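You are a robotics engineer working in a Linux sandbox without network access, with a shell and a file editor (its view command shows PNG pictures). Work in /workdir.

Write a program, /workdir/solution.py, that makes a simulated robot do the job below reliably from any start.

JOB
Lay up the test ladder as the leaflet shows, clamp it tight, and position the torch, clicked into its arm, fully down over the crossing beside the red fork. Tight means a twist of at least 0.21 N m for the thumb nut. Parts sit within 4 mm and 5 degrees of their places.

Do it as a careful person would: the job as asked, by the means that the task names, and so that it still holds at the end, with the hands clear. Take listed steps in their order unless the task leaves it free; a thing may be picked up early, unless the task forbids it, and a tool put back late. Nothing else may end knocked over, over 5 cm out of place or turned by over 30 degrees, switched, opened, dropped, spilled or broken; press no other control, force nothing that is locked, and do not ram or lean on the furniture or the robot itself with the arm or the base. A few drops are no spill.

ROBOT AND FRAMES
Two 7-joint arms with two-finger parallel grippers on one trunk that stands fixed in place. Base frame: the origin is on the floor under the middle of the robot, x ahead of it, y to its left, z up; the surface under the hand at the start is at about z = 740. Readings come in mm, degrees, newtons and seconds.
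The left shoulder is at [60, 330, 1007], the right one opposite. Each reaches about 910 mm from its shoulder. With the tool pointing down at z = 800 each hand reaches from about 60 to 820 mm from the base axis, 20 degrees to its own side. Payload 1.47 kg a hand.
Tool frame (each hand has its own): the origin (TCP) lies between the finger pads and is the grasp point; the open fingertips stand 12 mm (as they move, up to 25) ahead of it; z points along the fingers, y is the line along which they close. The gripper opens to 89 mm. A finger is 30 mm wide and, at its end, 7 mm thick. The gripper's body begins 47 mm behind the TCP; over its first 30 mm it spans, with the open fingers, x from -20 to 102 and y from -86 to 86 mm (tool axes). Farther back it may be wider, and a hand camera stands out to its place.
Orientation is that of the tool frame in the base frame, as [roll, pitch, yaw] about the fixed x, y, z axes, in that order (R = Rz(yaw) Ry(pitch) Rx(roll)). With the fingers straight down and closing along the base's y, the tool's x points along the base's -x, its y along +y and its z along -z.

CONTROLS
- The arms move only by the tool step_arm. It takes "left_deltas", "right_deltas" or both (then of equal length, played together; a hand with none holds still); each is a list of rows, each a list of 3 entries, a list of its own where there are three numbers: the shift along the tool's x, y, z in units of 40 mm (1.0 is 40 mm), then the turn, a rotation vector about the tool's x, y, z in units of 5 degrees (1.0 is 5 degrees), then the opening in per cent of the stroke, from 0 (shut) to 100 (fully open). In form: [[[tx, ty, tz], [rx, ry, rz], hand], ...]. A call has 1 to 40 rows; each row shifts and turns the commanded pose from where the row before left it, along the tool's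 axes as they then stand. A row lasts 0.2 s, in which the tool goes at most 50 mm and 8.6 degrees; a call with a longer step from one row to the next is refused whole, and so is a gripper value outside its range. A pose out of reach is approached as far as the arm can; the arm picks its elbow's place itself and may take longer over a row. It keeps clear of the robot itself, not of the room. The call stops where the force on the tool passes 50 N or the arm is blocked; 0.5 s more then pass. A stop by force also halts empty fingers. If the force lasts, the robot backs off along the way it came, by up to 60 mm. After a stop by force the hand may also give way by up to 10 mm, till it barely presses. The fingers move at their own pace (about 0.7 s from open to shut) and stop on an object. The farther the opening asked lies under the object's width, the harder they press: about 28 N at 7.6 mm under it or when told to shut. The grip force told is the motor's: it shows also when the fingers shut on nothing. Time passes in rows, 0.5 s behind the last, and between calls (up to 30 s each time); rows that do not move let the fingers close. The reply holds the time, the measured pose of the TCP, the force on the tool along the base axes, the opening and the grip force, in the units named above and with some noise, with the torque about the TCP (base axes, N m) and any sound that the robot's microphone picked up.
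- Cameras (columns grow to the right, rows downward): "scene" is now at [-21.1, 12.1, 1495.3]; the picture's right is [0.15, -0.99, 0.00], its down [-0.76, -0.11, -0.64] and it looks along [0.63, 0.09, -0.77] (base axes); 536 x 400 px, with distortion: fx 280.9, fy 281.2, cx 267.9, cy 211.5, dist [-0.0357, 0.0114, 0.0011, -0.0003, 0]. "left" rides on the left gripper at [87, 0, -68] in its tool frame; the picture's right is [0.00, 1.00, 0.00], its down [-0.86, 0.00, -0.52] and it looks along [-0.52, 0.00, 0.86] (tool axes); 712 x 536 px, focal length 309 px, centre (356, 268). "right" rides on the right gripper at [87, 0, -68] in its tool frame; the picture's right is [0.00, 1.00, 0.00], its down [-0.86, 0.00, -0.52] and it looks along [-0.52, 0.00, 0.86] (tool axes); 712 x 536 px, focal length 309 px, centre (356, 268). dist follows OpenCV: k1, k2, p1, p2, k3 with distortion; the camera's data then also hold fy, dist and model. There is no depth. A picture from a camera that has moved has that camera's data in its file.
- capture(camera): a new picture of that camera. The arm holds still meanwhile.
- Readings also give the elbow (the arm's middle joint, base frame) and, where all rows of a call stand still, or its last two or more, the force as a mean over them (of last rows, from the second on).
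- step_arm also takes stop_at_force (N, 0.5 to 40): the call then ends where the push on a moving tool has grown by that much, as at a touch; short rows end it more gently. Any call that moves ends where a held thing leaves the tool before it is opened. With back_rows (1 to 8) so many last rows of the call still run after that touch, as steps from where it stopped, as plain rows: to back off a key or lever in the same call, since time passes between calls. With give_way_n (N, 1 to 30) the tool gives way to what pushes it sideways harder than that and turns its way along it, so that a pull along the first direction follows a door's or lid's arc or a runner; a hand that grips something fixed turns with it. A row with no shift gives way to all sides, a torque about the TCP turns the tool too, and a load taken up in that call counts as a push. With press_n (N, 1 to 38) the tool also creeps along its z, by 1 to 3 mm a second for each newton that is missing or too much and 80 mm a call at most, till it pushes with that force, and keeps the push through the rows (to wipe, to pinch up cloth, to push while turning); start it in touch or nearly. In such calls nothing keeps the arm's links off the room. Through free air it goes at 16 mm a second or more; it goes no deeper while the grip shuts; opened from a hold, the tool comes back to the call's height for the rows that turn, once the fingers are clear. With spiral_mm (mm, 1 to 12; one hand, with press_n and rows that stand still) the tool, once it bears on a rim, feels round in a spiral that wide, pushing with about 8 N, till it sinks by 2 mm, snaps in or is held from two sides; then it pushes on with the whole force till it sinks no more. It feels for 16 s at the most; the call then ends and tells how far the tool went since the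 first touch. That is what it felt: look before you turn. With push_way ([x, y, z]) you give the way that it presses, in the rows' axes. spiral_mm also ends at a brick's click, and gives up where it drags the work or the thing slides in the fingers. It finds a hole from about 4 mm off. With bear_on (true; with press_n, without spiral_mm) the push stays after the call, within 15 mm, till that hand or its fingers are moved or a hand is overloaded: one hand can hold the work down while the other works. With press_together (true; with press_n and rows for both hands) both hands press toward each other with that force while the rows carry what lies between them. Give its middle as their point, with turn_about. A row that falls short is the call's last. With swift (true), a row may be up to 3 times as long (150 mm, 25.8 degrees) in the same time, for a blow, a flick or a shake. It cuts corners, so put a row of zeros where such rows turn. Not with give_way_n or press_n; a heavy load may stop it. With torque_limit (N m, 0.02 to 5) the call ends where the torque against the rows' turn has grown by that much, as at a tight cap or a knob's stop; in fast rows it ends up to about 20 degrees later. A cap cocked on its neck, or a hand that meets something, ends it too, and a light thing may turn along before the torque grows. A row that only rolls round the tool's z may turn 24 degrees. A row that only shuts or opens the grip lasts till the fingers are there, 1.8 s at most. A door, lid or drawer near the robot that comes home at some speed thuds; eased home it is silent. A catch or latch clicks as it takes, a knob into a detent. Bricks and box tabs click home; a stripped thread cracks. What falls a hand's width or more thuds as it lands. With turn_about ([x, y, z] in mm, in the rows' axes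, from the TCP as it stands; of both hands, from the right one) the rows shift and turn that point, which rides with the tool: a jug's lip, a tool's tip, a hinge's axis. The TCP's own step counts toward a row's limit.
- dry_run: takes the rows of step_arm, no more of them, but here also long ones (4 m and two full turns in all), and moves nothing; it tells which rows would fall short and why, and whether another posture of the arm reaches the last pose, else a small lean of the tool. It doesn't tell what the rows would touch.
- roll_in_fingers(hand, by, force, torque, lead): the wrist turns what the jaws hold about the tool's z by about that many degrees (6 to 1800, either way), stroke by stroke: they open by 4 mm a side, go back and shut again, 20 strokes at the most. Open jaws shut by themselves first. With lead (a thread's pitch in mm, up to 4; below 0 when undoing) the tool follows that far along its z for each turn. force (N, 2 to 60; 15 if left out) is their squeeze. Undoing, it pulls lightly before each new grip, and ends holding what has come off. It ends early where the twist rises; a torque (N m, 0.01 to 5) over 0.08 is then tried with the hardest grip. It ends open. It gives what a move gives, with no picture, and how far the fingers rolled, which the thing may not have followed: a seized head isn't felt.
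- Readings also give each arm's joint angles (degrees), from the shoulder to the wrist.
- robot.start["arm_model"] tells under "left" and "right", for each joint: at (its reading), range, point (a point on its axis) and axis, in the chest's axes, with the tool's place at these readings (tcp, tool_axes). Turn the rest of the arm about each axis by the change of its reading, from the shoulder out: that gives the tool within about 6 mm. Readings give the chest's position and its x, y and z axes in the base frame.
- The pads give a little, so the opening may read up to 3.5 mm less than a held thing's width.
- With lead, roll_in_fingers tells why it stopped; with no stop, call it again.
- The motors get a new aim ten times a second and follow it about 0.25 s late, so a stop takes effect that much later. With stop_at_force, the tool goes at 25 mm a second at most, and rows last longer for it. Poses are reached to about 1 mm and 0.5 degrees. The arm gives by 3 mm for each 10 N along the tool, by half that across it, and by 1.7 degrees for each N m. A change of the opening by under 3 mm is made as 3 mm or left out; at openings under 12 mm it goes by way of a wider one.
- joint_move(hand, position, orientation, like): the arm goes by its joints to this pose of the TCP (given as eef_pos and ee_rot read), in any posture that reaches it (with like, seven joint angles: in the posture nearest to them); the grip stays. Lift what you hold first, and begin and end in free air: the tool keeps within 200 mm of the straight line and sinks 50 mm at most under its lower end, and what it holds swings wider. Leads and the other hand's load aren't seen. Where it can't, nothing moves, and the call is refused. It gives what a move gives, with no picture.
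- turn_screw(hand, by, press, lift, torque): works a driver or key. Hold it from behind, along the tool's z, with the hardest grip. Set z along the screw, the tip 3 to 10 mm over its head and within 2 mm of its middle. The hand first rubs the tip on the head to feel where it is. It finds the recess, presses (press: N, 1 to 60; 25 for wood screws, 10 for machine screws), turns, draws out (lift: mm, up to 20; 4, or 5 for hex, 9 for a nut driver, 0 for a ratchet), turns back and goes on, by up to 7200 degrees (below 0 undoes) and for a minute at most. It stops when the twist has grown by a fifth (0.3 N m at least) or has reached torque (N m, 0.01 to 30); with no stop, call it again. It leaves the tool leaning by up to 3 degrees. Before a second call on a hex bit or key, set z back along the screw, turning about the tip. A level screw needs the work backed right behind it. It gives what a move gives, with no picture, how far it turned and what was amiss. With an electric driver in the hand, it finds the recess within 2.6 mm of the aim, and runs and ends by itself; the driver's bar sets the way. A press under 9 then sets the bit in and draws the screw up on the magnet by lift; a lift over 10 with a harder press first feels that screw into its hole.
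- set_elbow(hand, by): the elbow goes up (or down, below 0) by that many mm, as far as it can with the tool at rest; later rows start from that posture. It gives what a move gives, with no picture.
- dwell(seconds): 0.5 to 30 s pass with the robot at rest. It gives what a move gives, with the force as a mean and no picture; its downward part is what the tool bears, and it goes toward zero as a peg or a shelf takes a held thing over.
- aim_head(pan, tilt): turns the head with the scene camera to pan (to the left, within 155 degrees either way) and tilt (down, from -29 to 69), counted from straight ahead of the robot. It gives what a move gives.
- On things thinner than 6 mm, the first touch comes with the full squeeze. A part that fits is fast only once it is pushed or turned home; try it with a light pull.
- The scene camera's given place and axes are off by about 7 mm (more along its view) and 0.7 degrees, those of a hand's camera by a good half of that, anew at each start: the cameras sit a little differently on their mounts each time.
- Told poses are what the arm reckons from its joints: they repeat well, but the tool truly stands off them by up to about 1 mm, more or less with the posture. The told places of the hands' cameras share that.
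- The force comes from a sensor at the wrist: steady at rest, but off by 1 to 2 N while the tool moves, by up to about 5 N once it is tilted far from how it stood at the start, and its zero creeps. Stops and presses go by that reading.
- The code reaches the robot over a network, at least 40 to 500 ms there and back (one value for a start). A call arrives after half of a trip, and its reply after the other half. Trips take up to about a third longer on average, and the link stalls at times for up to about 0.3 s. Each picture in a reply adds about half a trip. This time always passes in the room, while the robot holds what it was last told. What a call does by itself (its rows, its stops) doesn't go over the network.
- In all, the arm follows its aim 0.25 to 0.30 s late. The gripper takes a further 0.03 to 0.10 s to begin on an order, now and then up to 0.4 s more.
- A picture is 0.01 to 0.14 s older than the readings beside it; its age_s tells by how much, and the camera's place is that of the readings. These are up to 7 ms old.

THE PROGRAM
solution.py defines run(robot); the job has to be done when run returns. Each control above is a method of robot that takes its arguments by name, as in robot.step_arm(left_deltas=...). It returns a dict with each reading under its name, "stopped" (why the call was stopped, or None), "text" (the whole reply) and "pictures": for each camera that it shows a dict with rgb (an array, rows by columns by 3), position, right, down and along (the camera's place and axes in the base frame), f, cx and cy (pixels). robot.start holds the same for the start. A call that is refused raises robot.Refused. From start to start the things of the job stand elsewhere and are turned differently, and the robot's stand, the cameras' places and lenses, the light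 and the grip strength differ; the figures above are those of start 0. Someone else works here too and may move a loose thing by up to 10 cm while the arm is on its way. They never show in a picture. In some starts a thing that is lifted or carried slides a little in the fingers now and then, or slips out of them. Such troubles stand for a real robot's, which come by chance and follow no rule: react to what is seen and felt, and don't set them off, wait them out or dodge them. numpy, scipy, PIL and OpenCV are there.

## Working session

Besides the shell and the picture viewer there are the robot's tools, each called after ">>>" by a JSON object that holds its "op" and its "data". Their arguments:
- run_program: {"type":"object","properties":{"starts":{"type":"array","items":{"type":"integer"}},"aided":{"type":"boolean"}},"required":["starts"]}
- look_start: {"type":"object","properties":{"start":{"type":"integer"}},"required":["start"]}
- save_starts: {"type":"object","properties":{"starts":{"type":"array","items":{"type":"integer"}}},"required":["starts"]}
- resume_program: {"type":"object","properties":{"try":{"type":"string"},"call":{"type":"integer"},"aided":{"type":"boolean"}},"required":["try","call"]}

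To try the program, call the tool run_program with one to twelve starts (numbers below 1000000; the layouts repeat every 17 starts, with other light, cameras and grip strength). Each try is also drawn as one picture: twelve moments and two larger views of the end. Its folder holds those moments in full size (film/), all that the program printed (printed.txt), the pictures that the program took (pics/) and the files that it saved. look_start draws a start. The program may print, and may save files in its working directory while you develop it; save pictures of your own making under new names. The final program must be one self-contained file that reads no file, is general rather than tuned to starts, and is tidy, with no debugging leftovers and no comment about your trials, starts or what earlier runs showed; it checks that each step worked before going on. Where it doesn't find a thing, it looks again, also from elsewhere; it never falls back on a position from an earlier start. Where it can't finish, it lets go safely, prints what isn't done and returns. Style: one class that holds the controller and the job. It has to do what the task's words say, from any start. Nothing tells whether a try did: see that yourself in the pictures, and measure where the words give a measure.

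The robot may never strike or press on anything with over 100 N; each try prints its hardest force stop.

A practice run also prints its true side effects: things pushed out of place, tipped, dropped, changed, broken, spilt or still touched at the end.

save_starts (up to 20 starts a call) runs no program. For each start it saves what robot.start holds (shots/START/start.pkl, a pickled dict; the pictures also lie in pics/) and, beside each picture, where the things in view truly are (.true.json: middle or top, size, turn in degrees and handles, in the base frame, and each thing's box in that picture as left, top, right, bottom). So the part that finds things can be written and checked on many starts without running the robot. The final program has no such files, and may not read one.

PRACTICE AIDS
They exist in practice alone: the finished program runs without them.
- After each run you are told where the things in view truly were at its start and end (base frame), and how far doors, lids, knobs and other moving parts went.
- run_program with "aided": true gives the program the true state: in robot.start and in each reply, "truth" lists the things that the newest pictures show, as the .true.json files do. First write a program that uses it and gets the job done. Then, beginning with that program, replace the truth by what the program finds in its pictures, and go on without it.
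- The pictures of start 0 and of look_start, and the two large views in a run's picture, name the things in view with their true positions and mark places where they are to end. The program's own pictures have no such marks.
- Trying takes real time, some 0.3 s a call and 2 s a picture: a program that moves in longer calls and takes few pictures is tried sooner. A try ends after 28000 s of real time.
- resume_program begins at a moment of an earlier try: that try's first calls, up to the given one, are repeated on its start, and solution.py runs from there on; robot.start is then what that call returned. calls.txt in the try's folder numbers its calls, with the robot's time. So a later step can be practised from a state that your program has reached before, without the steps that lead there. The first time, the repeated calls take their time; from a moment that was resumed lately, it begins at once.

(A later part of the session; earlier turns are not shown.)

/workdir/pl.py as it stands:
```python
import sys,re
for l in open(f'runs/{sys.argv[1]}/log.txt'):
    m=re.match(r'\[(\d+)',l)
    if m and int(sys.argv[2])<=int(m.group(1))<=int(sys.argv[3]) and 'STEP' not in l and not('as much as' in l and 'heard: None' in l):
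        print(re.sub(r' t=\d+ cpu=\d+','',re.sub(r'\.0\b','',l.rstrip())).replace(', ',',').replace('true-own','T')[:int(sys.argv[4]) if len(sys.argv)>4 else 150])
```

```bash
cd /workdir; python3 pl.py 032_start17 225 356 170
```

```text
[225] confirm pin[-59,-101,768]z[0,0,1]S sc 0.89 moved 0.7 [222,225] T [-0.5,0.2,0.3] tilt 0 yaw -179
[225] PLAN long bar[4,447,747]z[-0.98,0.2,0]->[29,0,767] l C48 [t8 g20 c15] [t8 g19 c24 d0]
[232] confirm long bar[3,447,747]z[-0.98,0.2,-0] sc 0.95 moved 0.7 [229,232] T [0.9,0.1,0.2] tilt 0 yaw 169
[237] took long bar[3,447,747]z[-0.98,0.2,-0]->[29,0,767] l C47 [t8 g20 c11] [t8 g19 c26 d0] gap 14.8
[240] in hand T [0.7,1.4,-0.9] tilt 8 yaw -91 gap 14.4 x [0,1,-0]
[242] felt short 3.9 at [26,0,791] F [-0.2,0.2,-1.6]
[244] felt short 3.9 at [26,1,791] F [-1,1.3,3.2]
[246] felt short 3.9 at [27,-2,790] F [-3.2,5.7,3.6]
[248] felt short 4.8 at [26,1,790] F [-1.9,-4.9,1.5]
[251] felt short 4.5 at [27,1,790] F [-1.7,0.2,-1.4]
[253] felt short 4.4 at [24,0,791] F [1.3,0.4,3.6]
[256] felt short 6.1 at [27,-2,789] F [-0.3,0.7,-2.1]
[258] felt short 8.5 at [26,2,791] F [2.2,-15,0.4]
[259] SETBACK the left hand fell short of its goal < move ease_in ease_in deliver carry_out
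[262] in hand T [1.5,0.1,-0.4] tilt 7 yaw 169 gap 14.4 x [0.98,-0.19,0]
[264] felt short 2.8 at [3,448,770] F [-0.3,1,2.9]
[270] confirm long bar[4,445,747]z[-0.98,0.2,0] sc 0.98 moved 4.6 [267,270] T [-1.1,1,0.2] tilt 0 yaw 169
[270] PLAN long bar[4,445,747]z[-0.98,0.2,0]->[29,0,767] l C53 [t8 g20 c16] [t8 g19 c28 d0]
[276] confirm long bar[4,445,747]z[-0.98,0.2,-0] sc 0.96 moved 0.2 [273,276] T [-1,0.8,0.3] tilt 0 yaw 169
[281] took long bar[4,445,747]z[-0.98,0.2,-0]->[29,0,767] l C50 [t8 g20 c14] [t8 g19 c26 d0] gap 15.3
[284] in hand T [-0.2,-0.8,-0.8] tilt 9 yaw -91 gap 14.4 x [0,1,-0]
[286] felt short 4.5 at [26,0,791] F [0.1,1.3,-1.8]
[288] felt short 4.3 at [26,0,791] F [-2.9,3.9,3.7]
[291] felt short 5.3 at [27,-0,790] F [-0.1,1.6,-2.9]
[294] felt short 4 at [26,3,790] F [-3.6,-1.9,4.1]
[297] felt short 5.7 at [27,3,790] F [-2.8,-0.2,-2.4]
[299] felt short 4.9 at [25,1,790] F [1.6,5.4,1.7]
[300] SETBACK the left hand fell short of its goal < move ease_in ease_in deliver carry_out
[302] SETBACK the left hand fell short of its goal < move travel travel put_back step
[304] felt short 8.8 at [6,438,776] F [-0.1,0.7,-1.6]
[310] confirm long bar[4,434,750]z[-0.98,0.2,-0.05] sc 0.88 moved 10.7 [307,310] T [0.3,0.8,0.9] tilt 18 yaw 169
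[310] lose long bar[4,434,750]z[-0.98,0.2,-0.05]
[316] detect 2 views: long bar[5,433,749]z[-0.98,0.19,-0.05]0.83 missing {}
[316] NUDGE long bar[5,433,749]z[-0.98,0.19,-0.05] gap 20 way [0,25,0] left [29,428,771] [0.07,0.04,-1]
[318] lose long bar[5,433,749]z[-0.98,0.19,-0.05]
[329] confirm strap[-5,276,747]z[1,-0.03,-0.04] sc 0.68 moved 18.7 [329,326] T [0.6,5.2,9.8] tilt 0 yaw 0
[329] confirm short bar[-4,340,759]z[1,-0,0] sc 0.93 moved 0.3 [329,326] T [-1,0.9,0.4] tilt 0 yaw 0
[329] detect 2 views: long bar[6,458,743]z[-0.98,0.21,0.02]0.66 missing {}
[329] lose long bar[6,458,743]z[-0.98,0.21,0.02]
[335] confirm short bar[-9,340,759]z[1,0.01,-0] sc 0.88 moved 5 [332,335] T [3.8,0.8,0.3] tilt 0 yaw 0
[335] detect 2 views: long bar[5,458,747]z[-0.98,0.21,0]0.97 missing {}
[335] PLAN long bar[5,458,747]z[-0.98,0.21,0]->[29,0,767] l C32 [t0 g28 c4] [t0 g19 c28 d0]
[341] confirm long bar[5,458,747]z[-0.98,0.21,0] sc 0.98 moved 0.7 [338,341] T [-1.4,0.5,0.2] tilt 0 yaw 168
[346] took long bar[5,458,747]z[-0.98,0.21,0]->[29,0,767] l C29 [t0 g28 c3] [t0 g19 c27 d0] gap 14.4
[349] in hand T [0,-0.7,0.4] tilt 0 yaw -90 gap 14.4 x [-0,1,0]
[351] felt short 14.1 at [31,0,800] F [-0.1,0.6,-1.3]
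[353] EASED 0.2726339514171059
```

```bash
cd /workdir; cat tr.py; python3 tr.py 032_start17 238 304 | cut -c1-200
```

```text
import sys,re
for l in open(f'runs/{sys.argv[1]}/trace.txt'):
    if 'dry_run' in l: continue
    n=int(l.split()[0])
    if len(sys.argv)>2 and not int(sys.argv[2])<=n<=int(sys.argv[3]): continue
    head=l[:l.index('}')+1]; rest=l[len(head):]
    b=re.findall(r'\[[^\[\]\(\)]*\]',rest); gap=re.search(r'\] ([\d.\-]+) \[',rest)
    print(head.replace("'",'').replace('_deltas','').replace('step_arm ',''),b[0],b[1],'F',b[2],gap.group(1) if gap else '',re.sub(r'\.\d','',b[3]),b[4] if len(sys.argv)>4 else '')
239 t=462.5 {left: 22} [620.0, 80.3, 820.5] [172.0, 0.0, 89.7] F [-0.6, 0.4, -3.6] 14.4 [33, 32, -9, 99, 2, 40, 113] 
241 t=466.2 {left: 9, stop_at_force: 4.5} [620.0, 79.7, 790.0] [172.1, -0.2, 89.7] F [-0.1, 0.2, -1.9] 14.4 [33, 35, -9, 100, 3, 37, 113] 
242 t=468.0 {left: 3, stop_at_force: 4.5} [620.0, 79.9, 789.9] [171.8, 0.0, 89.8] F [-0.2, 0.2, -1.6] 14.4 [33, 35, -9, 100, 3, 36, 113] 
243 t=469.7 {left: 3} [619.9, 80.4, 794.3] [171.8, 0.0, 90.3] F [-0.5, 0.0, -3.9] 14.4 [33, 35, -9, 100, 3, 37, 113] 
244 t=471.1 {left: 2, stop_at_force: 9} [620.6, 80.4, 789.9] [172.0, -0.1, 90.2] F [-1.0, 1.3, 3.2] 14.4 [33, 35, -9, 100, 3, 37, 113] 
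245 t=472.8 {left: 3} [620.1, 77.8, 789.8] [172.0, -0.2, 90.3] F [-0.7, 3.6, -2.5] 14.8 [33, 35, -9, 100, 3, 37, 113] 
246 t=474.2 {left: 2, stop_at_force: 9} [621.0, 77.9, 789.4] [172.2, -0.1, 90.0] F [-3.2, 5.7, 3.6] 14.8 [33, 36, -9, 99, 3, 37, 113] 
247 t=475.8 {left: 3} [620.2, 80.9, 790.6] [171.9, 0.3, 89.8] F [-0.6, -2.5, -3.3] 14.4 [33, 35, -9, 100, 3, 36, 112] 
248 t=477.2 {left: 2, stop_at_force: 9} [620.4, 80.8, 789.5] [171.9, 0.1, 89.7] F [-1.9, -4.9, 1.5] 14.8 [33, 35, -9, 100, 3, 36, 112] 
249 t=478.8 {left: 3} [621.2, 80.8, 789.5] [172.4, 0.0, 89.9] F [-7.0, 0.1, -0.1] 14.8 [33, 36, -9, 99, 3, 37, 112] 
250 t=480.5 {left: 2, stop_at_force: 9} [621.2, 80.8, 789.4] [172.5, -0.2, 90.0] F [-1.6, -0.2, -2.2] 14.8 [33, 36, -9, 99, 3, 38, 113] 
251 t=482.2 {left: 3, stop_at_force: 9} [621.2, 80.7, 789.3] [172.5, -0.2, 90.1] F [-1.7, 0.2, -1.4] 14.8 [33, 36, -9, 99, 3, 38, 113] 
252 t=483.8 {left: 3} [617.5, 80.0, 793.3] [171.2, 0.3, 89.7] F [2.2, -1.7, -3.1] 14.4 [33, 34, -9, 102, 3, 35, 113] 
253 t=485.2 {left: 2, stop_at_force: 9} [618.0, 79.9, 790.0] [171.4, 0.0, 89.8] F [1.3, 0.4, 3.6] 14.4 [33, 35, -10, 101, 3, 36, 113] 
254 t=486.9 {left: 3} [620.3, 78.1, 789.6] [171.9, -0.4, 89.7] F [-2.0, 7.5, 1.7] 14.8 [34, 36, -10, 100, 3, 37, 113] 
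255 t=488.6 {left: 2, stop_at_force: 9} [620.4, 78.0, 788.2] [172.4, -0.4, 89.9] F [-0.2, 0.8, -1.3] 14.8 [33, 36, -10, 99, 3, 37, 113] 
256 t=490.6 {left: 4, stop_at_force: 9} [621.3, 77.5, 788.8] [172.3, -0.4, 90.0] F [-0.3, 0.7, -2.1] 14.8 [33, 36, -10, 99, 3, 38, 113] 
257 t=492.2 {left: 3} [618.6, 80.5, 794.2] [171.1, 0.9, 89.4] F [1.6, -8.1, -3.3] 14.4 [33, 34, -9, 102, 4, 35, 112] 
258 t=493.9 {left: 3, stop_at_force: 9} [620.6, 81.1, 790.7] [171.9, 0.6, 89.8] F [2.2, -15.0, 0.4] 14.4 [33, 35, -9, 100, 4, 36, 112] 
259 t=495.5 {left: 3} [620.8, 77.6, 789.8] [172.6, -0.5, 90.3] F [-2.7, 2.9, 0.4] 14.4 [34, 36, -10, 98, 3, 38, 113] 
261 t=502.0 {left: 24} [597.8, 527.2, 775.0] [172.2, -0.3, -11.3] F [-0.6, 0.1, -3.6] 14.4 [-20, 36, -1, 98, 10, 49, -40] 
263 t=504.8 {left: 3, stop_at_force: 7} [598.3, 527.8, 770.1] [172.4, -0.4, -11.7] F [-0.6, 0.6, -1.9] 14.4 [-20, 37, -1, 98, 9, 49, -40] 
264 t=506.2 {left: 2, stop_at_force: 7} [597.9, 527.7, 769.7] [172.9, -0.5, -11.4] F [-0.3, 1.0, 2.9] 14.4 [-20, 36, -1, 98, 9, 48, -40] 
265 t=508.6 {left: 2} [597.6, 527.0, 769.6] [172.9, -0.5, -11.4] F [-0.5, 0.5, 0.4] 20.0 [-20, 36, -1, 99, 9, 48, -40] 
266 t=512.1 {left: 12, stop_at_force: 10} [598.4, 532.9, 813.1] [172.1, -0.2, -11.4] F [-0.9, 0.5, 0.3] 20.0 [-21, 33, -1, 96, 9, 55, -40] 
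269 t=517.3 {left: 15} [589.5, 486.6, 882.2] [-179.7, 0.0, -100.1] F [-0.3, 0.6, 0.3] 20.0 [-27, 20, 11, 105, -5, 54, -113] 
272 t=520.5 {left: 2} [591.8, 485.7, 879.6] [-179.7, 0.0, -100.1] F [-0.3, 0.5, 0.5] 20.0 [-27, 21, 11, 104, -5, 54, -113] 
275 t=525.8 {left: 15} [600.6, 533.9, 812.9] [171.8, -0.1, -11.4] F [-0.2, 0.5, 0.3] 20.0 [-21, 34, -1, 95, 9, 55, -40] 
278 t=528.7 {left: 2} [600.5, 533.9, 813.0] [171.8, -0.1, -11.5] F [-0.2, 0.3, 0.1] 20.0 [-21, 33, -1, 95, 9, 55, -40] 
279 t=532.1 {left: 12, stop_at_force: 4.5} [599.3, 527.9, 767.1] [171.8, -0.1, -11.5] F [-0.2, 0.3, 0.4] 20.0 [-21, 37, -1, 97, 10, 49, -40] 
280 t=533.8 {left: 2} [599.5, 527.8, 767.1] [171.9, -0.1, -11.4] F [-0.2, 0.2, 0.4] 15.3 [-21, 37, -1, 97, 9, 49, -40] 
281 t=535.5 {left: 3, stop_at_force: 15} [599.5, 527.1, 774.3] [171.7, -0.1, -11.5] F [-0.5, 0.6, -4.0] 15.3 [-21, 37, -1, 97, 9, 50, -40] 
283 t=541.5 {left: 22} [619.9, 78.6, 820.2] [171.8, 0.1, 89.7] F [-0.2, 0.5, -3.7] 14.4 [34, 32, -10, 100, 3, 40, 112] 
285 t=545.2 {left: 9, stop_at_force: 4.5} [620.6, 79.5, 790.3] [171.9, -0.3, 90.2] F [0.2, 1.1, -2.4] 14.4 [34, 35, -10, 100, 4, 37, 113] 
286 t=546.9 {left: 3, stop_at_force: 4.5} [620.5, 79.6, 790.2] [172.0, 0.0, 90.1] F [0.1, 1.3, -1.8] 14.4 [34, 35, -10, 100, 4, 37, 112] 
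287 t=548.5 {left: 3} [620.3, 79.7, 794.6] [171.7, 0.0, 89.9] F [0.8, 3.0, -3.4] 14.4 [34, 35, -10, 100, 4, 37, 112] 
288 t=550.1 {left: 3, stop_at_force: 9} [620.5, 79.6, 790.0] [172.0, 0.0, 89.8] F [-2.9, 3.9, 3.7] 14.4 [34, 35, -10, 100, 4, 37, 112] 
289 t=551.8 {left: 3} [620.5, 79.6, 790.0] [172.0, -0.1, 89.9] F [-0.7, 7.4, -1.3] 14.4 [34, 35, -10, 100, 4, 37, 112] 
290 t=553.4 {left: 2, stop_at_force: 9} [620.8, 79.3, 789.5] [172.2, -0.5, 90.1] F [-0.1, 2.1, -3.1] 14.4 [34, 36, -10, 99, 4, 38, 113] 
291 t=555.3 {left: 3, stop_at_force: 9} [620.9, 79.3, 789.1] [172.2, -0.4, 90.1] F [-0.1, 1.6, -2.9] 14.8 [34, 36, -10, 99, 4, 37, 113] 
292 t=556.9 {left: 3} [619.7, 82.2, 793.4] [171.7, 0.1, 89.8] F [-0.7, -1.3, -3.6] 14.4 [34, 35, -10, 101, 4, 36, 112] 
293 t=558.5 {left: 2, stop_at_force: 9} [620.0, 82.2, 789.8] [171.8, -0.1, 89.8] F [-0.3, -0.9, -2.4] 14.4 [34, 35, -10, 101, 4, 36, 112] 
294 t=560.1 {left: 3, stop_at_force: 9} [620.1, 82.2, 789.6] [172.0, 0.1, 89.7] F [-3.6, -1.9, 4.1] 14.4 [34, 35, -10, 100, 4, 36, 111] 
295 t=561.8 {left: 3} [621.3, 82.3, 789.4] [172.6, 0.0, 90.2] F [-7.1, 2.2, 0.3] 14.4 [33, 36, -10, 99, 4, 38, 112] 
296 t=563.3 {left: 2, stop_at_force: 9} [621.2, 82.3, 789.2] [172.5, 0.1, 90.0] F [-2.2, -0.6, -2.3] 14.8 [33, 36, -10, 99, 4, 37, 111] 
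297 t=565.0 {left: 3, stop_at_force: 9} [620.9, 82.1, 789.5] [171.9, -0.1, 90.0] F [-2.8, -0.2, -2.4] 14.8 [34, 35, -10, 100, 4, 36, 112] 
298 t=566.6 {left: 3} [618.8, 79.9, 795.4] [171.0, -0.1, 89.7] F [0.5, 2.4, -4.2] 14.4 [35, 34, -11, 101, 4, 36, 112] 
299 t=568.2 {left: 3, stop_at_force: 9} [618.8, 80.3, 789.8] [171.6, 0.1, 90.0] F [1.6, 5.4, 1.7] 14.4 [34, 35, -11, 101, 4, 36, 112] 
300 t=569.8 {left: 3} [620.0, 79.7, 789.8] [172.2, -0.2, 89.9] F [-2.8, 14.0, -0.1] 14.4 [34, 36, -11, 100, 4, 37, 112] 
302 t=576.3 {left: 24} [602.0, 517.9, 775.5] [172.0, -0.3, -11.3] F [-0.5, 0.3, 3.2] 14.4 [-19, 36, -1, 98, 10, 50, -39] 
303 t=577.9 {left: 3, stop_at_force: 7} [600.7, 517.8, 775.5] [172.0, -0.5, -11.2] F [0.6, 1.0, -1.2] 14.4 [-19, 36, -1, 98, 10, 49, -39] 
304 t=579.7 {left: 5, stop_at_force: 7} [600.5, 517.7, 775.5] [172.0, -0.5, -11.2] F [-0.1, 0.7, -1.6] 14.4 [-19, 36, -1, 98, 10, 49, -39] 
```

```bash
cd /workdir; python3 pl.py 032_start21 445 500 170;  python3 pl.py 032_start26 511 592 170; python3 pl.py 032_start29 435 580 170
```

```text
[445] confirm pin[1,116,767]z[-0,-0,1]S sc 0.88 moved 2.1 [436,439,442,445] T [-0.6,-1.1,0.3] tilt 0 yaw -41
[445] confirm pin[-58,101,767]z[0,-0,1]S sc 0.90 moved 0.9 [436,439,442,445] T [0.1,-1,-0] tilt 0 yaw 66
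[445] confirm pin[-59,-101,768]z[0,-0,1]S sc 0.96 moved 0.7 [436,439,442,445] T [-0,-1.5,0] tilt 0 yaw -70
[445] confirm pin[1,-116,767]z[-0,-0,1]S sc 0.92 moved 1.2 [436,439,442,445] T [-1.4,-1.6,0.6] tilt 0 yaw -122
[445] confirm long bar[30,1,767]z[0,-1,-0]S sc 0.93 moved 0.4 [436,439,442,445] T [-0.1,-2.9,0.2] tilt 0 yaw -90
[445] confirm rung[-35,130,779]z[0.96,0.28,0]S sc 0.79 moved 1 [436,439,442,445] T [1,-1,-0.4] tilt 14 yaw 106
[445] confirm rung[-25,88,779]z[0.98,0.19,0]S sc 0.89 moved 0.7 [436,439,442,445] T [0.6,-1.6,-1] tilt 0 yaw 101
[445] confirm rung[-18,44,779]z[1,0.1,-0]S sc 0.84 moved 0.1 [436,439,442,445] T [1.3,-1.3,-0.3] tilt 0 yaw 95
[445] confirm rung[-16,1,779]z[1,-0,-0]S sc 0.84 moved 0.5 [436,439,442,445] T [1.2,-1.6,-0.4] tilt 0 yaw 90
[445] confirm rung[-18,-43,779]z[1,-0.1,-0]S sc 0.85 moved 0.3 [436,439,442,445] T [-0.8,-1.3,-0.3] tilt 0 yaw 84
[445] confirm rung[-26,-87,780]z[0.98,-0.19,-0]S sc 0.79 moved 0.7 [436,439,442,445] T [1.9,-1.4,-1] tilt 45 yaw 79
[445] confirm rung[-35,-128,780]z[0.96,-0.28,0]S sc 0.86 moved 0.5 [436,439,442,445] T [0.8,-1.7,-0.9] tilt 0 yaw 73
[445] PLAN strap[-5,282,757]z[1,0,-0]->[-16,0,787] l C4 [t0 g36 c2] [t0 g33 c2 d0]
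[451] confirm strap[-5,281,757]z[1,-0,-0] sc 0.90 moved 1.3 [448,451] T [0.5,-2,0.1] tilt 0 yaw 0
[456] took strap[-5,281,757]z[1,-0,-0]->[-16,0,787] l C2 [t0 g36 c0] [t0 g33 c1 d0] gap 22.4
[459] in hand T [-0.2,-1.1,-2.5] tilt 0 yaw -90 gap 22.4 x [0,-1,-0]
[461] felt short 8 at [-16,0,815] F [0,0.4,-2.5]
[463] felt short 4.2 at [-16,0,811] F [-0.7,1.1,5.4]
[466] felt short 4.9 at [-16,-2,811] F [0.6,3.1,-2.4]
[469] felt short 5.4 at [-16,1,811] F [0.2,-0.2,-2.4]
[472] felt short 5.1 at [-15,-0,811] F [0,0.5,-2.6]
[474] felt short 4.8 at [-18,-0,811] F [5.1,-0.6,2.7]
[477] felt short 7.6 at [-16,-2,811] F [0.3,1,-1.8]
[480] felt short 8.4 at [-16,1,811] F [0.6,-0.9,-3]
[481] SETBACK the left hand fell short of its goal < move ease_in ease_in deliver carry_out
[483] SETBACK the left hand fell short of its goal < move travel travel put_back step
[485] felt short 12.8 at [-3,272,780] F [0,0.7,0.1]
[491] confirm strap[-4,272,757]z[1,-0.01,-0] sc 0.93 moved 3.9 [488,491] T [1.6,-1.8,0] tilt 0 yaw 0
[491] PLAN strap[-4,272,757]z[1,-0.01,-0]->[-16,0,787] l C2 [t0 g36 c1] [t0 g33 c1 d0]
[497] confirm strap[-4,272,757]z[1,-0.01,-0] sc 0.92 moved 0.2 [494,497] T [1.6,-1.7,0] tilt 0 yaw 0
[511] confirm pin[-0,116,768]z[-0,-0,1]S sc 0.91 moved 1.2 [501,505,508,511] T [-0.7,-0.7,-0.9] tilt 0 yaw -55
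[511] confirm pin[-59,101,768]z[0,-0,1]S sc 0.92 moved 0.4 [501,505,508,511] T [0,-0,-1] tilt 0 yaw 89
[511] confirm pin[-59,-100,767]z[0,-0,1]S sc 0.94 moved 1.8 [501,505,508,511] T [0.7,-0.8,-0.4] tilt 0 yaw -15
[511] confirm pin[0,-115,767]z[-0,0,1]S sc 0.78 moved 1.5 [501,505,508,511] T [-0.8,0.1,0.3] tilt 0 yaw -138
[511] confirm long bar[30,2,766]z[-0,-1,0]S sc 0.93 moved 1.4 [501,505,508,511] T [-0.7,-0.9,0.7] tilt 0 yaw -90
[511] confirm rung[-35,130,778]z[0.96,0.28,0]S sc 0.79 moved 0.3 [501,505,508,511] T [0.4,-0.2,-0.5] tilt 0 yaw 106
[511] confirm rung[-25,88,779]z[0.98,0.19,0]S sc 0.86 moved 0.5 [501,505,508,511] T [1,0,-0.7] tilt 0 yaw 101
[511] confirm rung[-18,43,778]z[1,0.1,-0]S sc 0.82 moved 0.3 [501,505,508,511] T [0.6,-0.6,-0.2] tilt 0 yaw 95
[511] confirm rung[-16,1,778]z[1,0,-0]S sc 0.83 moved 0.1 [501,505,508,511] T [0.6,-0.1,-0.2] tilt 0 yaw 90
[511] confirm rung[-18,-43,778]z[1,-0.1,-0]S sc 0.87 moved 0.1 [501,505,508,511] T [-0.4,-0.4,-0.5] tilt 0 yaw 84
[511] confirm rung[-24,-86,778]z[0.98,-0.19,-0]S sc 0.84 moved 0.8 [501,505,508,511] T [-0.1,-0.9,-0.2] tilt 0 yaw 79
[511] confirm rung[-35,-129,777]z[0.96,-0.28,0]S sc 0.82 moved 1.2 [501,505,508,511] T [1.4,-0.2,0.6] tilt 0 yaw 73
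[511] PLAN strap[-5,282,757]z[1,-0,0]->[-16,0,787] l C4 [t0 g36 c1] [t0 g33 c3 d0]
[517] confirm strap[-4,282,757]z[1,-0,-0] sc 0.93 moved 0.7 [514,517] T [-0.9,-1.5,-0] tilt 0 yaw 0
[522] took strap[-4,282,757]z[1,-0,-0]->[-16,0,787] l C1 [t0 g36 c0] [t0 g33 c1 d0] gap 22.4
[525] in hand T [-0.5,0.9,-4.1] tilt 1 yaw -90 gap 22.4 x [0,-1,-0]
[528] felt short 5 at [-16,-0,812] F [0.4,-0.6,-1.5]
[531] felt short 5.1 at [-16,-1,812] F [-0.2,-1.1,-0.9]
[534] felt short 5.7 at [-17,-3,812] F [-0.9,2.1,-2.3]
[537] felt short 6.5 at [-17,-0,812] F [-0.4,-1.4,-0.6]
[540] felt short 6.1 at [-15,-1,812] F [-0.6,-1,-0.5]
[543] felt short 5.5 at [-18,-1,812] F [1.6,-3.1,6.5]
[546] felt short 9.5 at [-16,-2,814] F [0.5,2.3,-3.2]
[549] felt short 9.4 at [-17,0,813] F [0,-3.4,-2.7]
[550] SETBACK the left hand fell short of its goal < move ease_in ease_in deliver carry_out
[552]    step_arm stopped: stopped in row 6 (left hand): the held thing left the tool; the commanded pose is now the measured one heard: None
[552] SETBACK the left hand was stopped: stopped in row 6 (left hand): the held thing left the tool; the commanded pose is now the measured one < move travel travel put_b
[560] detect 2 views: strap[20,-7,792]z[0.2,-0.97,0.11]0.75 missing {}
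[572] confirm pin[-0,115,768]z[0,-0,1]S sc 0.88 moved 0.8 [563,566,569,572] T [-0.4,-0.4,-1.5] tilt 0 yaw -55
[572] confirm pin[-59,101,768]z[0,-0,1]S sc 0.92 moved 0.4 [563,566,569,572] T [0.2,0.3,-0.9] tilt 0 yaw 89
[572] confirm pin[-59,-101,768]z[0,-0,1]S sc 0.92 moved 0.7 [563,566,569,572] T [0.2,-0.6,-0.8] tilt 0 yaw -15
[572] confirm pin[1,-116,767]z[-0,0,1]S sc 0.93 moved 0.7 [563,566,569,572] T [-1.2,-0.6,-0.2] tilt 0 yaw -139
[572] confirm long bar[29,1,768]z[-0,-1,-0]S sc 0.73 moved 1.8 [563,566,569,572] T [-0.3,-0.1,-0.8] tilt 0 yaw -90
[572] confirm rung[-35,130,780]z[0.96,0.28,-0]S sc 0.72 moved 1.5 [563,566,569,572] T [0.3,-0.2,-2] tilt 0 yaw 106
[572] confirm rung[-25,88,780]z[0.98,0.19,0]S sc 0.82 moved 0.9 [563,566,569,572] T [1,-0.1,-1.6] tilt 0 yaw 101
[572] confirm rung[-18,44,779]z[1,0.1,-0]S sc 0.87 moved 0.8 [563,566,569,572] T [0.6,-0.9,-0.9] tilt 0 yaw 95
[572] confirm rung[-16,1,779]z[1,-0,-0]S sc 0.87 moved 0.6 [563,566,569,572] T [0.6,-0.2,-0.8] tilt 0 yaw 90
[572] confirm rung[-18,-43,778]z[1,-0.1,-0]S sc 0.86 moved 0.2 [563,566,569,572] T [-0.4,-0.5,-0.3] tilt 0 yaw 84
[572] confirm rung[-24,-86,778]z[0.98,-0.19,-0]S sc 0.82 moved 0.4 [563,566,569,572] T [-0.1,-1,-0.5] tilt 0 yaw 79
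[572] confirm rung[-35,-129,778]z[0.96,-0.28,0]S sc 0.76 moved 0.8 [563,566,569,572] T [1.3,-0.5,-0.2] tilt 0 yaw 73
[572] PLAN strap[20,-7,792]z[0.2,-0.97,0.11]->[-16,0,787] l C41 [t42 g30 c19] [t12 g33 c5 d0]
[578] confirm strap[15,9,789]z[0.19,-0.98,0.01] sc 0.77 moved 49.6 [575,578] T [-1,-0.9,-0.2] tilt 0 yaw -79
[583] took strap[15,9,789]z[0.19,-0.98,0.01]->[-16,0,787] l C7 [t6 g36 c7] [t0 g33 c0 d0] gap 23.2
[586] in hand T [-0.6,-0.3,0] tilt 6 yaw -90 gap 23.2 x [-0,1,0]
[588] felt short 3.7 at [-17,-1,811] F [0.2,-0.4,-2.1]
[590] felt short 3.5 at [-16,0,810] F [-2.3,-1.6,4]
[590] EASED 2.393524645137404
[435] confirm pin[-0,115,769]z[-0,-0,1]S sc 0.86 moved 1 [425,428,432,435] T [1.7,0.1,-2.3] tilt 0 yaw 178
[435] confirm pin[-59,100,767]z[0,-0,1]S sc 0.81 moved 1.3 [425,428,432,435] T [2.2,0.7,-0.6] tilt 0 yaw 147
[435] confirm pin[1,-116,767]z[0,0,1]S sc 0.66 moved 0.7 [425,428,432,435] T [0,0.7,-1] tilt 0 yaw 66
[435] confirm pin[-58,-101,767]z[0,0,1]S sc 0.88 moved 0.9 [425,428,432,435] T [1.3,-0.7,-0.9] tilt 0 yaw 168
[435] confirm long bar[28,-3,768]z[0,-1,0]S sc 0.95 moved 0.9 [425,428,432,435] T [1.8,1.5,-1.9] tilt 0 yaw -90
[435] confirm rung[-35,130,779]z[0.96,0.28,0]S sc 0.88 moved 0.6 [425,428,432,435] T [0.6,-0.2,-1.5] tilt 0 yaw 107
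[435] confirm rung[-25,87,777]z[0.98,0.19,-0]S sc 0.88 moved 1 [425,428,432,435] T [1.1,-0.4,-0] tilt 0 yaw 101
[435] confirm rung[-35,-130,777]z[0.96,-0.28,0]S sc 0.85 moved 1 [425,428,432,435] T [0.4,-0.1,-0.2] tilt 0 yaw 74
[435] confirm rung[-18,44,779]z[1,0.1,-0]S sc 0.79 moved 0.5 [425,428,432,435] T [0.7,-0.4,-1.7] tilt 0 yaw 96
[435] confirm rung[-25,-87,777]z[0.98,-0.19,-0]S sc 0.84 moved 1.2 [425,428,432,435] T [1.9,-0.1,-0.1] tilt 0 yaw 79
[435] confirm rung[-16,0,778]z[1,0,-0]S sc 0.90 moved 0.3 [425,428,432,435] T [1.5,-0.5,-1] tilt 0 yaw 90
[435] confirm rung[-18,-43,778]z[1,-0.1,0]S sc 0.85 moved 0.5 [425,428,432,435] T [1.5,-0.2,-1.2] tilt 180 yaw -96
[435] PLAN strap[-5,282,757]z[1,0,-0]->[-16,0,787] l C10 [t0 g36 c2] [t0 g33 c0 d0]
[443] confirm strap[-5,282,757]z[1,0,0] sc 0.93 moved 0.6 [440,443] T [0.5,0.2,0.5] tilt 0 yaw 0
[448] took strap[-5,282,757]z[1,0,0]->[-16,0,787] l C1 [t0 g36 c0] [t0 g33 c1 d0] gap 22.8
[451] in hand T [-1.2,-0.2,-6.3] tilt 2 yaw -90 gap 22.8 x [0,-1,0]
[453] felt short 10.7 at [-17,1,817] F [-0.2,-0.2,-2.5]
[456] felt short 9.9 at [-16,1,817] F [-0.1,-0.2,-2.3]
[459] felt short 10.4 at [-16,1,816] F [-0.5,-0.5,-2.4]
[462] felt short 10.4 at [-16,3,817] F [-0.3,-2.5,-1.8]
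[465] felt short 8.2 at [-15,1,814] F [-2.1,-0.4,-0.3]
[468] felt short 7.7 at [-17,1,814] F [0.1,0.1,-2.2]
[471] felt short 10.4 at [-16,-0,814] F [-1,-0.4,-2.2]
[474] felt short 9.7 at [-16,2,814] F [-0.9,-1.1,-1.9]
[475] SETBACK the left hand fell short of its goal < move ease_in ease_in deliver carry_out
[477]    step_arm stopped: stopped in row 6 (left hand): the held thing left the tool; the commanded pose is now the measured one heard: None
[477] SETBACK the left hand was stopped: stopped in row 6 (left hand): the held thing left the tool; the commanded pose is now the measured one < move travel travel put_b
[485] detect 2 views: strap[14,-10,791]z[-0.17,-0.98,0.07]0.75 missing {}
[498] confirm pin[-1,115,768]z[-0,-0,1]S sc 0.85 moved 0.7 [488,491,495,498] T [2,0,-1.6] tilt 0 yaw 178
[498] confirm pin[-59,100,767]z[0,-0,1]S sc 0.83 moved 0.8 [488,491,495,498] T [2.7,0.7,-1.1] tilt 0 yaw 147
[498] lose pin[1,-116,767]z[0,0,1]S
[498] NOT CONFIRMED pin[1,-116,767]z[0,0,1]S sc 0.13 moved 0.9 [488,491,495,498] T [0.1,0.1,-0.9] tilt 0 yaw 66
[498] confirm pin[-58,-101,767]z[0,0,1]S sc 0.93 moved 0.6 [488,491,495,498] T [1.6,-0.9,-1.4] tilt 0 yaw 168
[498] confirm long bar[29,-1,768]z[0,-1,0]S sc 0.85 moved 1.8 [488,491,495,498] T [1.2,-0.1,-2.3] tilt 0 yaw -90
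[498] confirm rung[-35,130,780]z[0.96,0.28,-0]S sc 0.86 moved 0.8 [488,491,495,498] T [0.6,-0.2,-2.4] tilt 0 yaw 107
[498] confirm rung[-25,88,780]z[0.98,0.19,0]S sc 0.90 moved 2.3 [488,491,495,498] T [1.1,-0.9,-2.3] tilt 0 yaw 101
[498] confirm rung[-35,-130,778]z[0.96,-0.28,0]S sc 0.69 moved 1.2 [488,491,495,498] T [0.4,-0.1,-1.4] tilt 0 yaw 74
[498] confirm rung[-18,44,779]z[1,0.1,0]S sc 0.84 moved 0.3 [488,491,495,498] T [0.7,-0.5,-1.5] tilt 0 yaw 96
[498] confirm rung[-25,-86,780]z[0.98,-0.19,-0]S sc 0.79 moved 2.6 [488,491,495,498] T [2.5,-0.7,-2.5] tilt 0 yaw 79
[498] confirm rung[-16,0,778]z[1,-0,0]S sc 0.85 moved 0.2 [488,491,495,498] T [1.5,-0.3,-0.9] tilt 0 yaw 90
[498] confirm rung[-18,-43,779]z[1,-0.1,0]S sc 0.82 moved 1 [488,491,495,498] T [1.5,-0.3,-2.2] tilt 180 yaw -96
[504] confirm torch[140,-149,839]z[0,0,1] sc 0.75 moved 1.5 [504,501]
[504] confirm nut[-167,-37,748]z[0,-0,1] sc 0.84 moved 0.4 [504,501] T [2.1,0.3,-1.4] tilt 0 yaw -32
[504] detect 2 views: pin[-1,-115,768]z[0,0,1]S0.87 missing {}
[504] PLAN strap[14,-10,791]z[-0.17,-0.98,0.07]->[-16,0,787] r C9 [t18 g36 c4] [t12 g33 c3 d0]
[511] confirm strap[15,-10,786]z[-0.19,-0.98,0] sc 0.76 moved 27.5 [508,511] T [-0,-0.3,-0.1] tilt 0 yaw -101
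[516] took strap[15,-10,786]z[-0.19,-0.98,0]->[-16,0,787] r C0 [t0 g36 c0] [t0 g33 c0 d0] gap 22.8
[518]    step_arm stopped: stopped in row 5 (right hand): the held thing left the tool; the commanded pose is now the measured one heard: None
[518] SETBACK the right hand was stopped: stopped in row 5 (right hand): the held thing left the tool; the commanded pose is now the measured one < move travel travel del
[527] detect 2 views: strap[-17,-40,792]z[-0.06,-1,0.04]0.76 missing {}
[540] confirm pin[-1,115,768]z[-0,-0,1]S sc 0.95 moved 0.4 [530,533,537,540] T [2.3,0.1,-1.8] tilt 0 yaw 178
[540] confirm pin[-60,101,767]z[0,-0,1]S sc 0.64 moved 0.9 [530,533,537,540] T [3.4,0.4,-0.7] tilt 0 yaw 147
[540] confirm pin[-58,-101,768]z[0,0,1]S sc 0.90 moved 0.3 [530,533,537,540] T [1.6,-1.2,-1.5] tilt 0 yaw 168
[540] confirm long bar[28,-3,768]z[0,-1,-0]S sc 0.93 moved 1.9 [530,533,537,540] T [1.9,1.5,-1.8] tilt 0 yaw -90
[540] confirm rung[-35,130,779]z[0.96,0.28,0]S sc 0.81 moved 0.2 [530,533,537,540] T [0.6,-0.2,-2.2] tilt 0 yaw 107
[540] confirm rung[-25,87,779]z[0.98,0.19,0]S sc 0.79 moved 0.8 [530,533,537,540] T [1.1,-0.6,-1.6] tilt 0 yaw 101
[540] confirm rung[-35,-130,778]z[0.96,-0.28,0]S sc 0.76 moved 0.7 [530,533,537,540] T [0.5,0.2,-0.8] tilt 0 yaw 74
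[540] confirm rung[-18,44,779]z[1,0.1,-0]S sc 0.80 moved 0.6 [530,533,537,540] T [0.7,-0.1,-1.9] tilt 0 yaw 96
[540] confirm rung[-25,-87,779]z[0.98,-0.19,-0]S sc 0.77 moved 0.5 [530,533,537,540] T [2.7,-0.3,-2.4] tilt 0 yaw 79
[540] confirm rung[-16,0,779]z[1,0,-0]S sc 0.83 moved 0.9 [530,533,537,540] T [1.5,-0.5,-1.7] tilt 0 yaw 90
[540] confirm rung[-18,-43,780]z[1,-0.1,0]S sc 0.73 moved 0.4 [530,533,537,540] T [1.5,-0.4,-2.6] tilt 180 yaw -96
[540] confirm pin[0,-115,767]z[-0,0,1]S sc 0.85 moved 0.9 [530,533,537,540] T [1.2,-0.1,-1.3] tilt 0 yaw 66
[540] PLAN strap[-17,-40,792]z[-0.06,-1,0.04]->[-16,0,787] r C48 [t30 g36 c30] [t0 g33 c3 d0]
[546] confirm strap[-16,-1,792]z[0.02,-1,0.01] sc 0.81 moved 39.3 [543,546] T [0.9,0.5,-0.7] tilt 28 yaw -89
[551] took strap[-16,-1,792]z[0.02,-1,0.01]->[-16,0,787] r C32 [t30 g36 c13] [t12 g33 c3 d0] gap 22
[554] in hand T [0.1,0.6,-1.3] tilt 1 yaw -90 gap 22 x [0.05,0.98,0.21]
[561] confirm strap[-17,1,787]z[-0,-1,-0]S sc 0.86 moved 1 [558,561] T [0.5,0.3,-0.6] tilt 0 yaw -90
[575] confirm pin[-1,115,768]z[-0,-0,1]S sc 0.93 moved 0.4 [565,568,572,575] T [2.1,-0.2,-1.8] tilt 0 yaw 178
[575] confirm pin[-59,100,767]z[0,-0,1]S sc 0.77 moved 1 [565,568,572,575] T [2.5,0.6,-0.5] tilt 0 yaw 147
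[575] confirm pin[-58,-101,767]z[0,0,1]S sc 0.87 moved 0.5 [565,568,572,575] T [1.2,-0.9,-1.5] tilt 0 yaw 168
[575] confirm long bar[28,-3,768]z[0,-1,0]S sc 0.95 moved 0.4 [565,568,572,575] T [1.9,1.7,-1.5] tilt 0 yaw -90
[575] confirm rung[-35,131,779]z[0.96,0.28,0]S sc 0.87 moved 0.8 [565,568,572,575] T [0.7,-0.7,-1.5] tilt 0 yaw 107
[575] confirm rung[-25,87,779]z[0.98,0.19,0]S sc 0.83 moved 0.3 [565,568,572,575] T [1.1,-0.6,-1.3] tilt 0 yaw 101
[575] confirm rung[-35,-130,777]z[0.96,-0.28,-0]S sc 0.82 moved 0.6 [565,568,572,575] T [0.6,0.3,-0.2] tilt 0 yaw 74
[575] confirm rung[-18,44,779]z[1,0.1,-0]S sc 0.77 moved 0.5 [565,568,572,575] T [0.7,0.1,-1.4] tilt 0 yaw 96
[575] confirm rung[-25,-87,778]z[0.98,-0.19,-0]S sc 0.75 moved 1.8 [565,568,572,575] T [2.3,-0.1,-0.7] tilt 0 yaw 79
[575] confirm rung[-16,0,779]z[1,0,-0]S sc 0.73 moved 0.1 [565,568,572,575] T [1.5,-0.4,-1.8] tilt 0 yaw 90
[575] confirm rung[-18,-43,778]z[1,-0.1,-0]S sc 0.65 moved 2.3 [565,568,572,575] T [1.6,0.3,-0.4] tilt 180 yaw -96
[575] confirm pin[1,-116,767]z[-0,0,1]S sc 0.90 moved 1 [565,568,572,575] T [0.5,0.6,-0.9] tilt 0 yaw 66
[575] confirm strap[-17,1,787]z[-0,-1,-0]S sc 0.76 moved 0.5 [565,568,572,575] T [0.7,0.3,-0.8] tilt 0 yaw -90
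[575] PLAN nut[-171,20,749]z[0,0,1]->[-46,163,808] r C8 [t8 g42 c5] [t8 g39 c2 d0]
```

```bash
cd /workdir; python3 tr.py 032_start21 458 490 | cut -c1-170; echo; python3 tr.py 032_start29 446 480 | cut -c1-170
```

```text
458 t=780.7 {left: 19} [477.8, 132.2, 834.5] [-180.0, 0.2, -90.0] F [0.5, 0.3, -2.0] 22.4 [24, 9, 0, 128, -0, 41, -64] 
460 t=783.4 {left: 8, stop_at_force: 4.5} [477.7, 131.6, 814.4] [179.9, 0.3, -89.9] F [0.4, 0.0, -2.8] 22.4 [24, 12, 1, 129, -0, 38, -63] 
461 t=784.8 {left: 5, stop_at_force: 4.5} [477.9, 131.5, 814.3] [179.9, 0.3, -90.0] F [0.0, 0.4, -2.5] 22.4 [24, 12, 1, 129, -0, 38, -64] 
462 t=786.2 {left: 3} [477.9, 131.9, 817.7] [-179.9, -0.1, -90.0] F [0.3, 0.3, -2.5] 22.4 [24, 11, 1, 129, -0, 38, -64] 
463 t=787.6 {left: 3, stop_at_force: 9} [478.3, 131.2, 810.5] [-179.4, -0.4, -90.0] F [-0.7, 1.1, 5.4] 22.7 [24, 12, 1, 130, -0, 36, -64] 
464 t=789.0 {left: 3} [478.0, 130.0, 810.7] [-179.5, -0.2, -89.9] F [0.1, 3.7, 0.6] 22.7 [24, 12, 1, 129, -0, 37, -63] 
465 t=790.4 {left: 2, stop_at_force: 9} [477.8, 129.6, 810.6] [179.9, 0.3, -90.0] F [-0.4, 3.0, -1.1] 22.7 [24, 13, 1, 129, -0, 38, -63] 
466 t=792.0 {left: 3, stop_at_force: 9} [477.8, 129.5, 810.7] [179.8, 0.5, -90.0] F [0.6, 3.1, -2.4] 22.4 [24, 13, 1, 129, -1, 38, -63] 
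467 t=793.5 {left: 3} [477.6, 131.6, 816.0] [-179.4, -0.5, -90.2] F [-0.5, -2.4, -2.3] 22.7 [23, 11, 1, 130, -0, 37, -64] 
468 t=795.1 {left: 3, stop_at_force: 9} [478.0, 131.9, 810.8] [-179.7, 0.0, -90.2] F [0.1, 0.4, -2.4] 22.7 [24, 12, 1, 129, -0, 37, -64] 
469 t=796.8 {left: 3, stop_at_force: 9} [477.9, 131.9, 810.6] [-179.7, -0.1, -90.2] F [0.2, -0.2, -2.4] 22.7 [23, 12, 1, 129, -0, 37, -64] 
470 t=798.2 {left: 3} [478.7, 130.6, 813.2] [179.8, 0.3, -90.0] F [-3.8, 0.3, -2.5] 22.4 [24, 12, 1, 128, -0, 38, -63] 
471 t=799.6 {left: 2, stop_at_force: 9} [478.8, 130.6, 810.8] [179.5, 0.4, -90.0] F [-0.2, 0.4, -2.4] 22.4 [23, 13, 1, 128, -0, 38, -63] 
472 t=801.0 {left: 3, stop_at_force: 9} [478.7, 130.7, 810.4] [179.6, 0.3, -90.0] F [0.0, 0.5, -2.6] 22.4 [23, 13, 1, 128, -0, 38, -63] 
473 t=802.4 {left: 3} [476.1, 130.6, 815.6] [-179.2, 0.3, -90.0] F [3.5, -0.8, -3.3] 22.4 [24, 11, 1, 130, -1, 37, -63] 
474 t=803.8 {left: 3, stop_at_force: 9} [476.4, 130.8, 810.3] [-179.6, -0.1, -89.9] F [5.1, -0.6, 2.7] 22.7 [23, 12, 1, 130, -0, 36, -63] 
475 t=805.2 {left: 3} [477.0, 130.0, 810.4] [179.8, 0.1, -89.8] F [0.2, 11.3, 2.8] 22.7 [23, 12, 1, 129, -0, 38, -63] 
476 t=806.5 {left: 2, stop_at_force: 9} [477.7, 129.5, 810.7] [179.8, 0.6, -89.8] F [0.7, 0.9, -2.0] 22.7 [24, 13, 1, 128, -1, 38, -63] 
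477 t=808.0 {left: 4, stop_at_force: 9} [477.7, 129.5, 810.7] [179.8, 0.4, -89.8] F [0.3, 1.0, -1.8] 22.7 [23, 13, 2, 129, -1, 38, -63] 
478 t=809.4 {left: 3} [477.4, 132.3, 815.6] [-179.7, -0.9, -90.2] F [0.6, -11.3, -3.5] 22.7 [22, 11, 2, 130, 0, 37, -65] 
479 t=811.0 {left: 3, stop_at_force: 9} [477.6, 132.0, 812.2] [-179.7, -0.4, -90.3] F [-0.1, -0.2, -2.6] 22.7 [23, 12, 2, 130, -0, 37, -64] 
480 t=812.9 {left: 5, stop_at_force: 9} [477.6, 132.0, 810.7] [-179.7, -0.2, -90.3] F [0.6, -0.9, -3.0] 22.7 [23, 12, 2, 130, -0, 37, -64] 
481 t=814.3 {left: 3} [477.9, 129.0, 813.0] [179.4, 1.4, -89.8] F [0.0, 13.0, -2.2] 22.7 [24, 13, 2, 128, -2, 39, -62] 
483 t=819.4 {left: 20} [490.3, 403.6, 783.7] [179.5, -1.0, -0.5] F [0.2, 0.8, -0.9] 22.4 [4, 12, -14, 136, 7, 30, -16] 
484 t=821.0 {left: 5, stop_at_force: 7} [491.5, 403.0, 780.5] [179.4, -0.6, -0.5] F [-0.6, 0.7, 1.0] 22.7 [4, 13, -14, 135, 7, 30, -16] 
485 t=822.5 {left: 7, stop_at_force: 7} [490.8, 402.8, 780.3] [179.4, -0.4, -0.5] F [0.0, 0.7, 0.1] 22.7 [4, 13, -14, 136, 7, 30, -16] 
486 t=823.9 {left: 2} [490.8, 402.8, 780.4] [179.5, -0.9, -0.5] F [0.1, 0.5, -0.1] 36.5 [4, 13, -14, 136, 7, 30, -16] 
487 t=827.1 {left: 12, stop_at_force: 10} [490.3, 403.7, 826.9] [179.5, -1.0, -0.5] F [0.1, 0.4, -0.8] 36.5 [5, 6, -15, 135, 3, 37, -13] 
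490 t=831.6 {left: 14} [496.4, 363.8, 894.0] [-179.4, -0.2, -79.8] F [0.4, 0.5, -0.7] 36.5 [5, -1, -10, 131, -0, 49, -84] 

446 t=626.3 {left: 12, stop_at_force: 4.5} [538.9, 311.8, 776.7] [-179.9, 0.2, -0.1] F [-0.7, -0.7, -0.2] 35.9 [-0, 19, 2, 126, -1, 34, 3] 
447 t=627.6 {left: 2} [538.9, 311.4, 777.3] [-180.0, 0.1, -0.1] F [-1.5, -2.0, 2.7] 22.8 [-0, 19, 2, 126, -1, 34, 3] 
448 t=628.8 {left: 3, stop_at_force: 15} [538.2, 311.4, 784.3] [-179.9, 0.2, -0.1] F [-0.7, -0.7, -2.3] 22.8 [-0, 18, 2, 126, -1, 35, 3] 
450 t=633.3 {left: 19} [526.7, 29.9, 834.1] [-179.9, -0.1, -90.0] F [-1.0, -0.5, -2.2] 22.8 [12, 26, 22, 106, -12, 49, -48] 
452 t=635.3 {left: 8, stop_at_force: 4.5} [527.2, 30.5, 817.3] [-179.9, 0.1, -90.0] F [0.0, -0.4, -2.4] 22.8 [13, 28, 21, 106, -13, 47, -48] 
453 t=636.6 {left: 6, stop_at_force: 4.5} [527.1, 30.7, 817.3] [-179.9, 0.0, -90.0] F [-0.2, -0.2, -2.5] 22.8 [13, 28, 21, 107, -13, 47, -48] 
454 t=637.8 {left: 3} [527.6, 30.6, 821.2] [179.8, 0.0, -90.1] F [0.5, 0.8, -2.2] 22.8 [13, 28, 21, 106, -13, 48, -48] 
455 t=639.1 {left: 4, stop_at_force: 9} [527.8, 30.2, 816.8] [179.8, 0.1, -90.2] F [0.5, 0.0, -2.6] 22.8 [13, 28, 21, 106, -13, 47, -48] 
456 t=640.7 {left: 6, stop_at_force: 9} [527.9, 30.3, 816.6] [179.9, -0.3, -90.3] F [-0.1, -0.2, -2.3] 22.8 [13, 28, 21, 106, -13, 47, -48] 
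457 t=641.8 {left: 3} [528.0, 30.1, 820.1] [179.8, -0.1, -90.3] F [-0.5, 5.8, -1.8] 22.8 [13, 28, 21, 106, -13, 47, -48] 
458 t=643.1 {left: 4, stop_at_force: 9} [528.1, 30.1, 816.7] [179.8, 0.1, -90.3] F [-0.3, 0.3, -2.0] 22.8 [13, 28, 21, 106, -13, 47, -48] 
459 t=644.5 {left: 6, stop_at_force: 9} [528.1, 30.1, 816.3] [179.8, 0.0, -90.4] F [-0.5, -0.5, -2.4] 22.8 [13, 28, 21, 106, -13, 47, -48] 
460 t=645.6 {left: 3} [527.5, 32.3, 820.8] [180.0, -0.5, -90.1] F [-0.6, -3.8, -2.2] 22.8 [12, 27, 22, 107, -13, 47, -49] 
461 t=647.0 {left: 4, stop_at_force: 9} [527.8, 32.3, 816.8] [180.0, -0.4, -90.1] F [-0.4, -3.1, -2.3] 22.8 [12, 28, 21, 107, -13, 46, -48] 
462 t=648.6 {left: 6, stop_at_force: 9} [527.8, 32.3, 816.9] [-179.9, -0.4, -90.1] F [-0.3, -2.5, -1.8] 22.8 [12, 28, 21, 107, -13, 46, -48] 
463 t=649.8 {left: 3} [528.5, 31.6, 818.9] [179.8, 0.6, -90.1] F [-5.1, -2.2, -2.6] 22.8 [13, 28, 21, 106, -14, 48, -48] 
464 t=651.2 {left: 4, stop_at_force: 9} [528.3, 31.2, 814.3] [179.8, 0.7, -90.3] F [-2.5, -0.9, -0.3] 22.8 [13, 29, 21, 106, -14, 47, -48] 
465 t=652.5 {left: 5, stop_at_force: 9} [528.7, 30.7, 814.3] [179.8, 0.6, -90.3] F [-2.1, -0.4, -0.3] 22.8 [13, 29, 21, 106, -14, 47, -48] 
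466 t=653.7 {left: 3} [526.3, 31.3, 818.6] [-179.2, -0.4, -90.0] F [3.5, -0.7, -3.5] 22.8 [12, 27, 21, 108, -13, 45, -48] 
467 t=655.3 {left: 4, stop_at_force: 9} [526.7, 31.0, 814.2] [-179.7, -0.1, -89.9] F [-0.4, -0.5, -2.5] 22.8 [13, 28, 21, 107, -14, 46, -47] 
468 t=656.9 {left: 5, stop_at_force: 9} [526.7, 30.8, 813.7] [-179.8, -0.2, -89.8] F [0.1, 0.1, -2.2] 22.4 [13, 28, 21, 107, -14, 46, -47] 
469 t=658.1 {left: 3} [528.0, 29.7, 815.6] [179.4, 0.6, -90.0] F [-1.9, 9.6, -2.4] 22.4 [13, 29, 21, 105, -14, 48, -47] 
470 t=659.2 {left: 3, stop_at_force: 9} [528.5, 29.2, 815.3] [179.3, 0.7, -89.9] F [-1.3, 0.2, -2.0] 22.8 [13, 29, 21, 105, -14, 48, -47] 
471 t=660.6 {left: 6, stop_at_force: 9} [528.2, 29.5, 814.1] [179.5, 0.6, -89.9] F [-1.0, -0.4, -2.2] 22.8 [13, 29, 21, 105, -14, 48, -47] 
472 t=661.8 {left: 3} [527.4, 32.0, 820.7] [-179.6, -0.7, -90.1] F [0.1, -8.8, -3.1] 22.8 [12, 27, 22, 107, -13, 46, -48] 
473 t=663.3 {left: 4, stop_at_force: 9} [527.4, 32.0, 814.2] [-179.4, -1.0, -90.2] F [-1.2, -0.9, -2.1] 22.8 [12, 28, 21, 108, -13, 45, -48] 
474 t=664.9 {left: 5, stop_at_force: 9} [527.4, 31.9, 814.0] [-179.6, -0.6, -90.1] F [-0.9, -1.1, -1.9] 22.8 [12, 28, 21, 107, -13, 45, -48] 
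475 t=666.1 {left: 3} [528.6, 29.4, 815.8] [179.0, 1.2, -89.9] F [-5.6, 13.5, 1.0] 22.4 [14, 29, 21, 104, -14, 49, -47] 
477 t=667.8 {left: 18} [544.6, 93.7, 846.3] [179.9, 0.0, -66.8] F [-0.9, -0.3, -0.5] 0.0 [9, 22, 17, 110, -8, 49, -34] 
478 t=669.2 {left: 2} [544.7, 93.2, 846.5] [179.9, 0.0, -67.0] F [-0.7, -0.9, -0.2] 35.9 [9, 22, 17, 109, -8, 49, -35] 
479 t=672.2 {left: 12, stop_at_force: 10} [544.6, 93.7, 893.2] [179.9, 0.0, -67.0] F [-0.8, -0.7, -0.6] 35.9 [9, 18, 18, 107, -6, 55, -36] 
```

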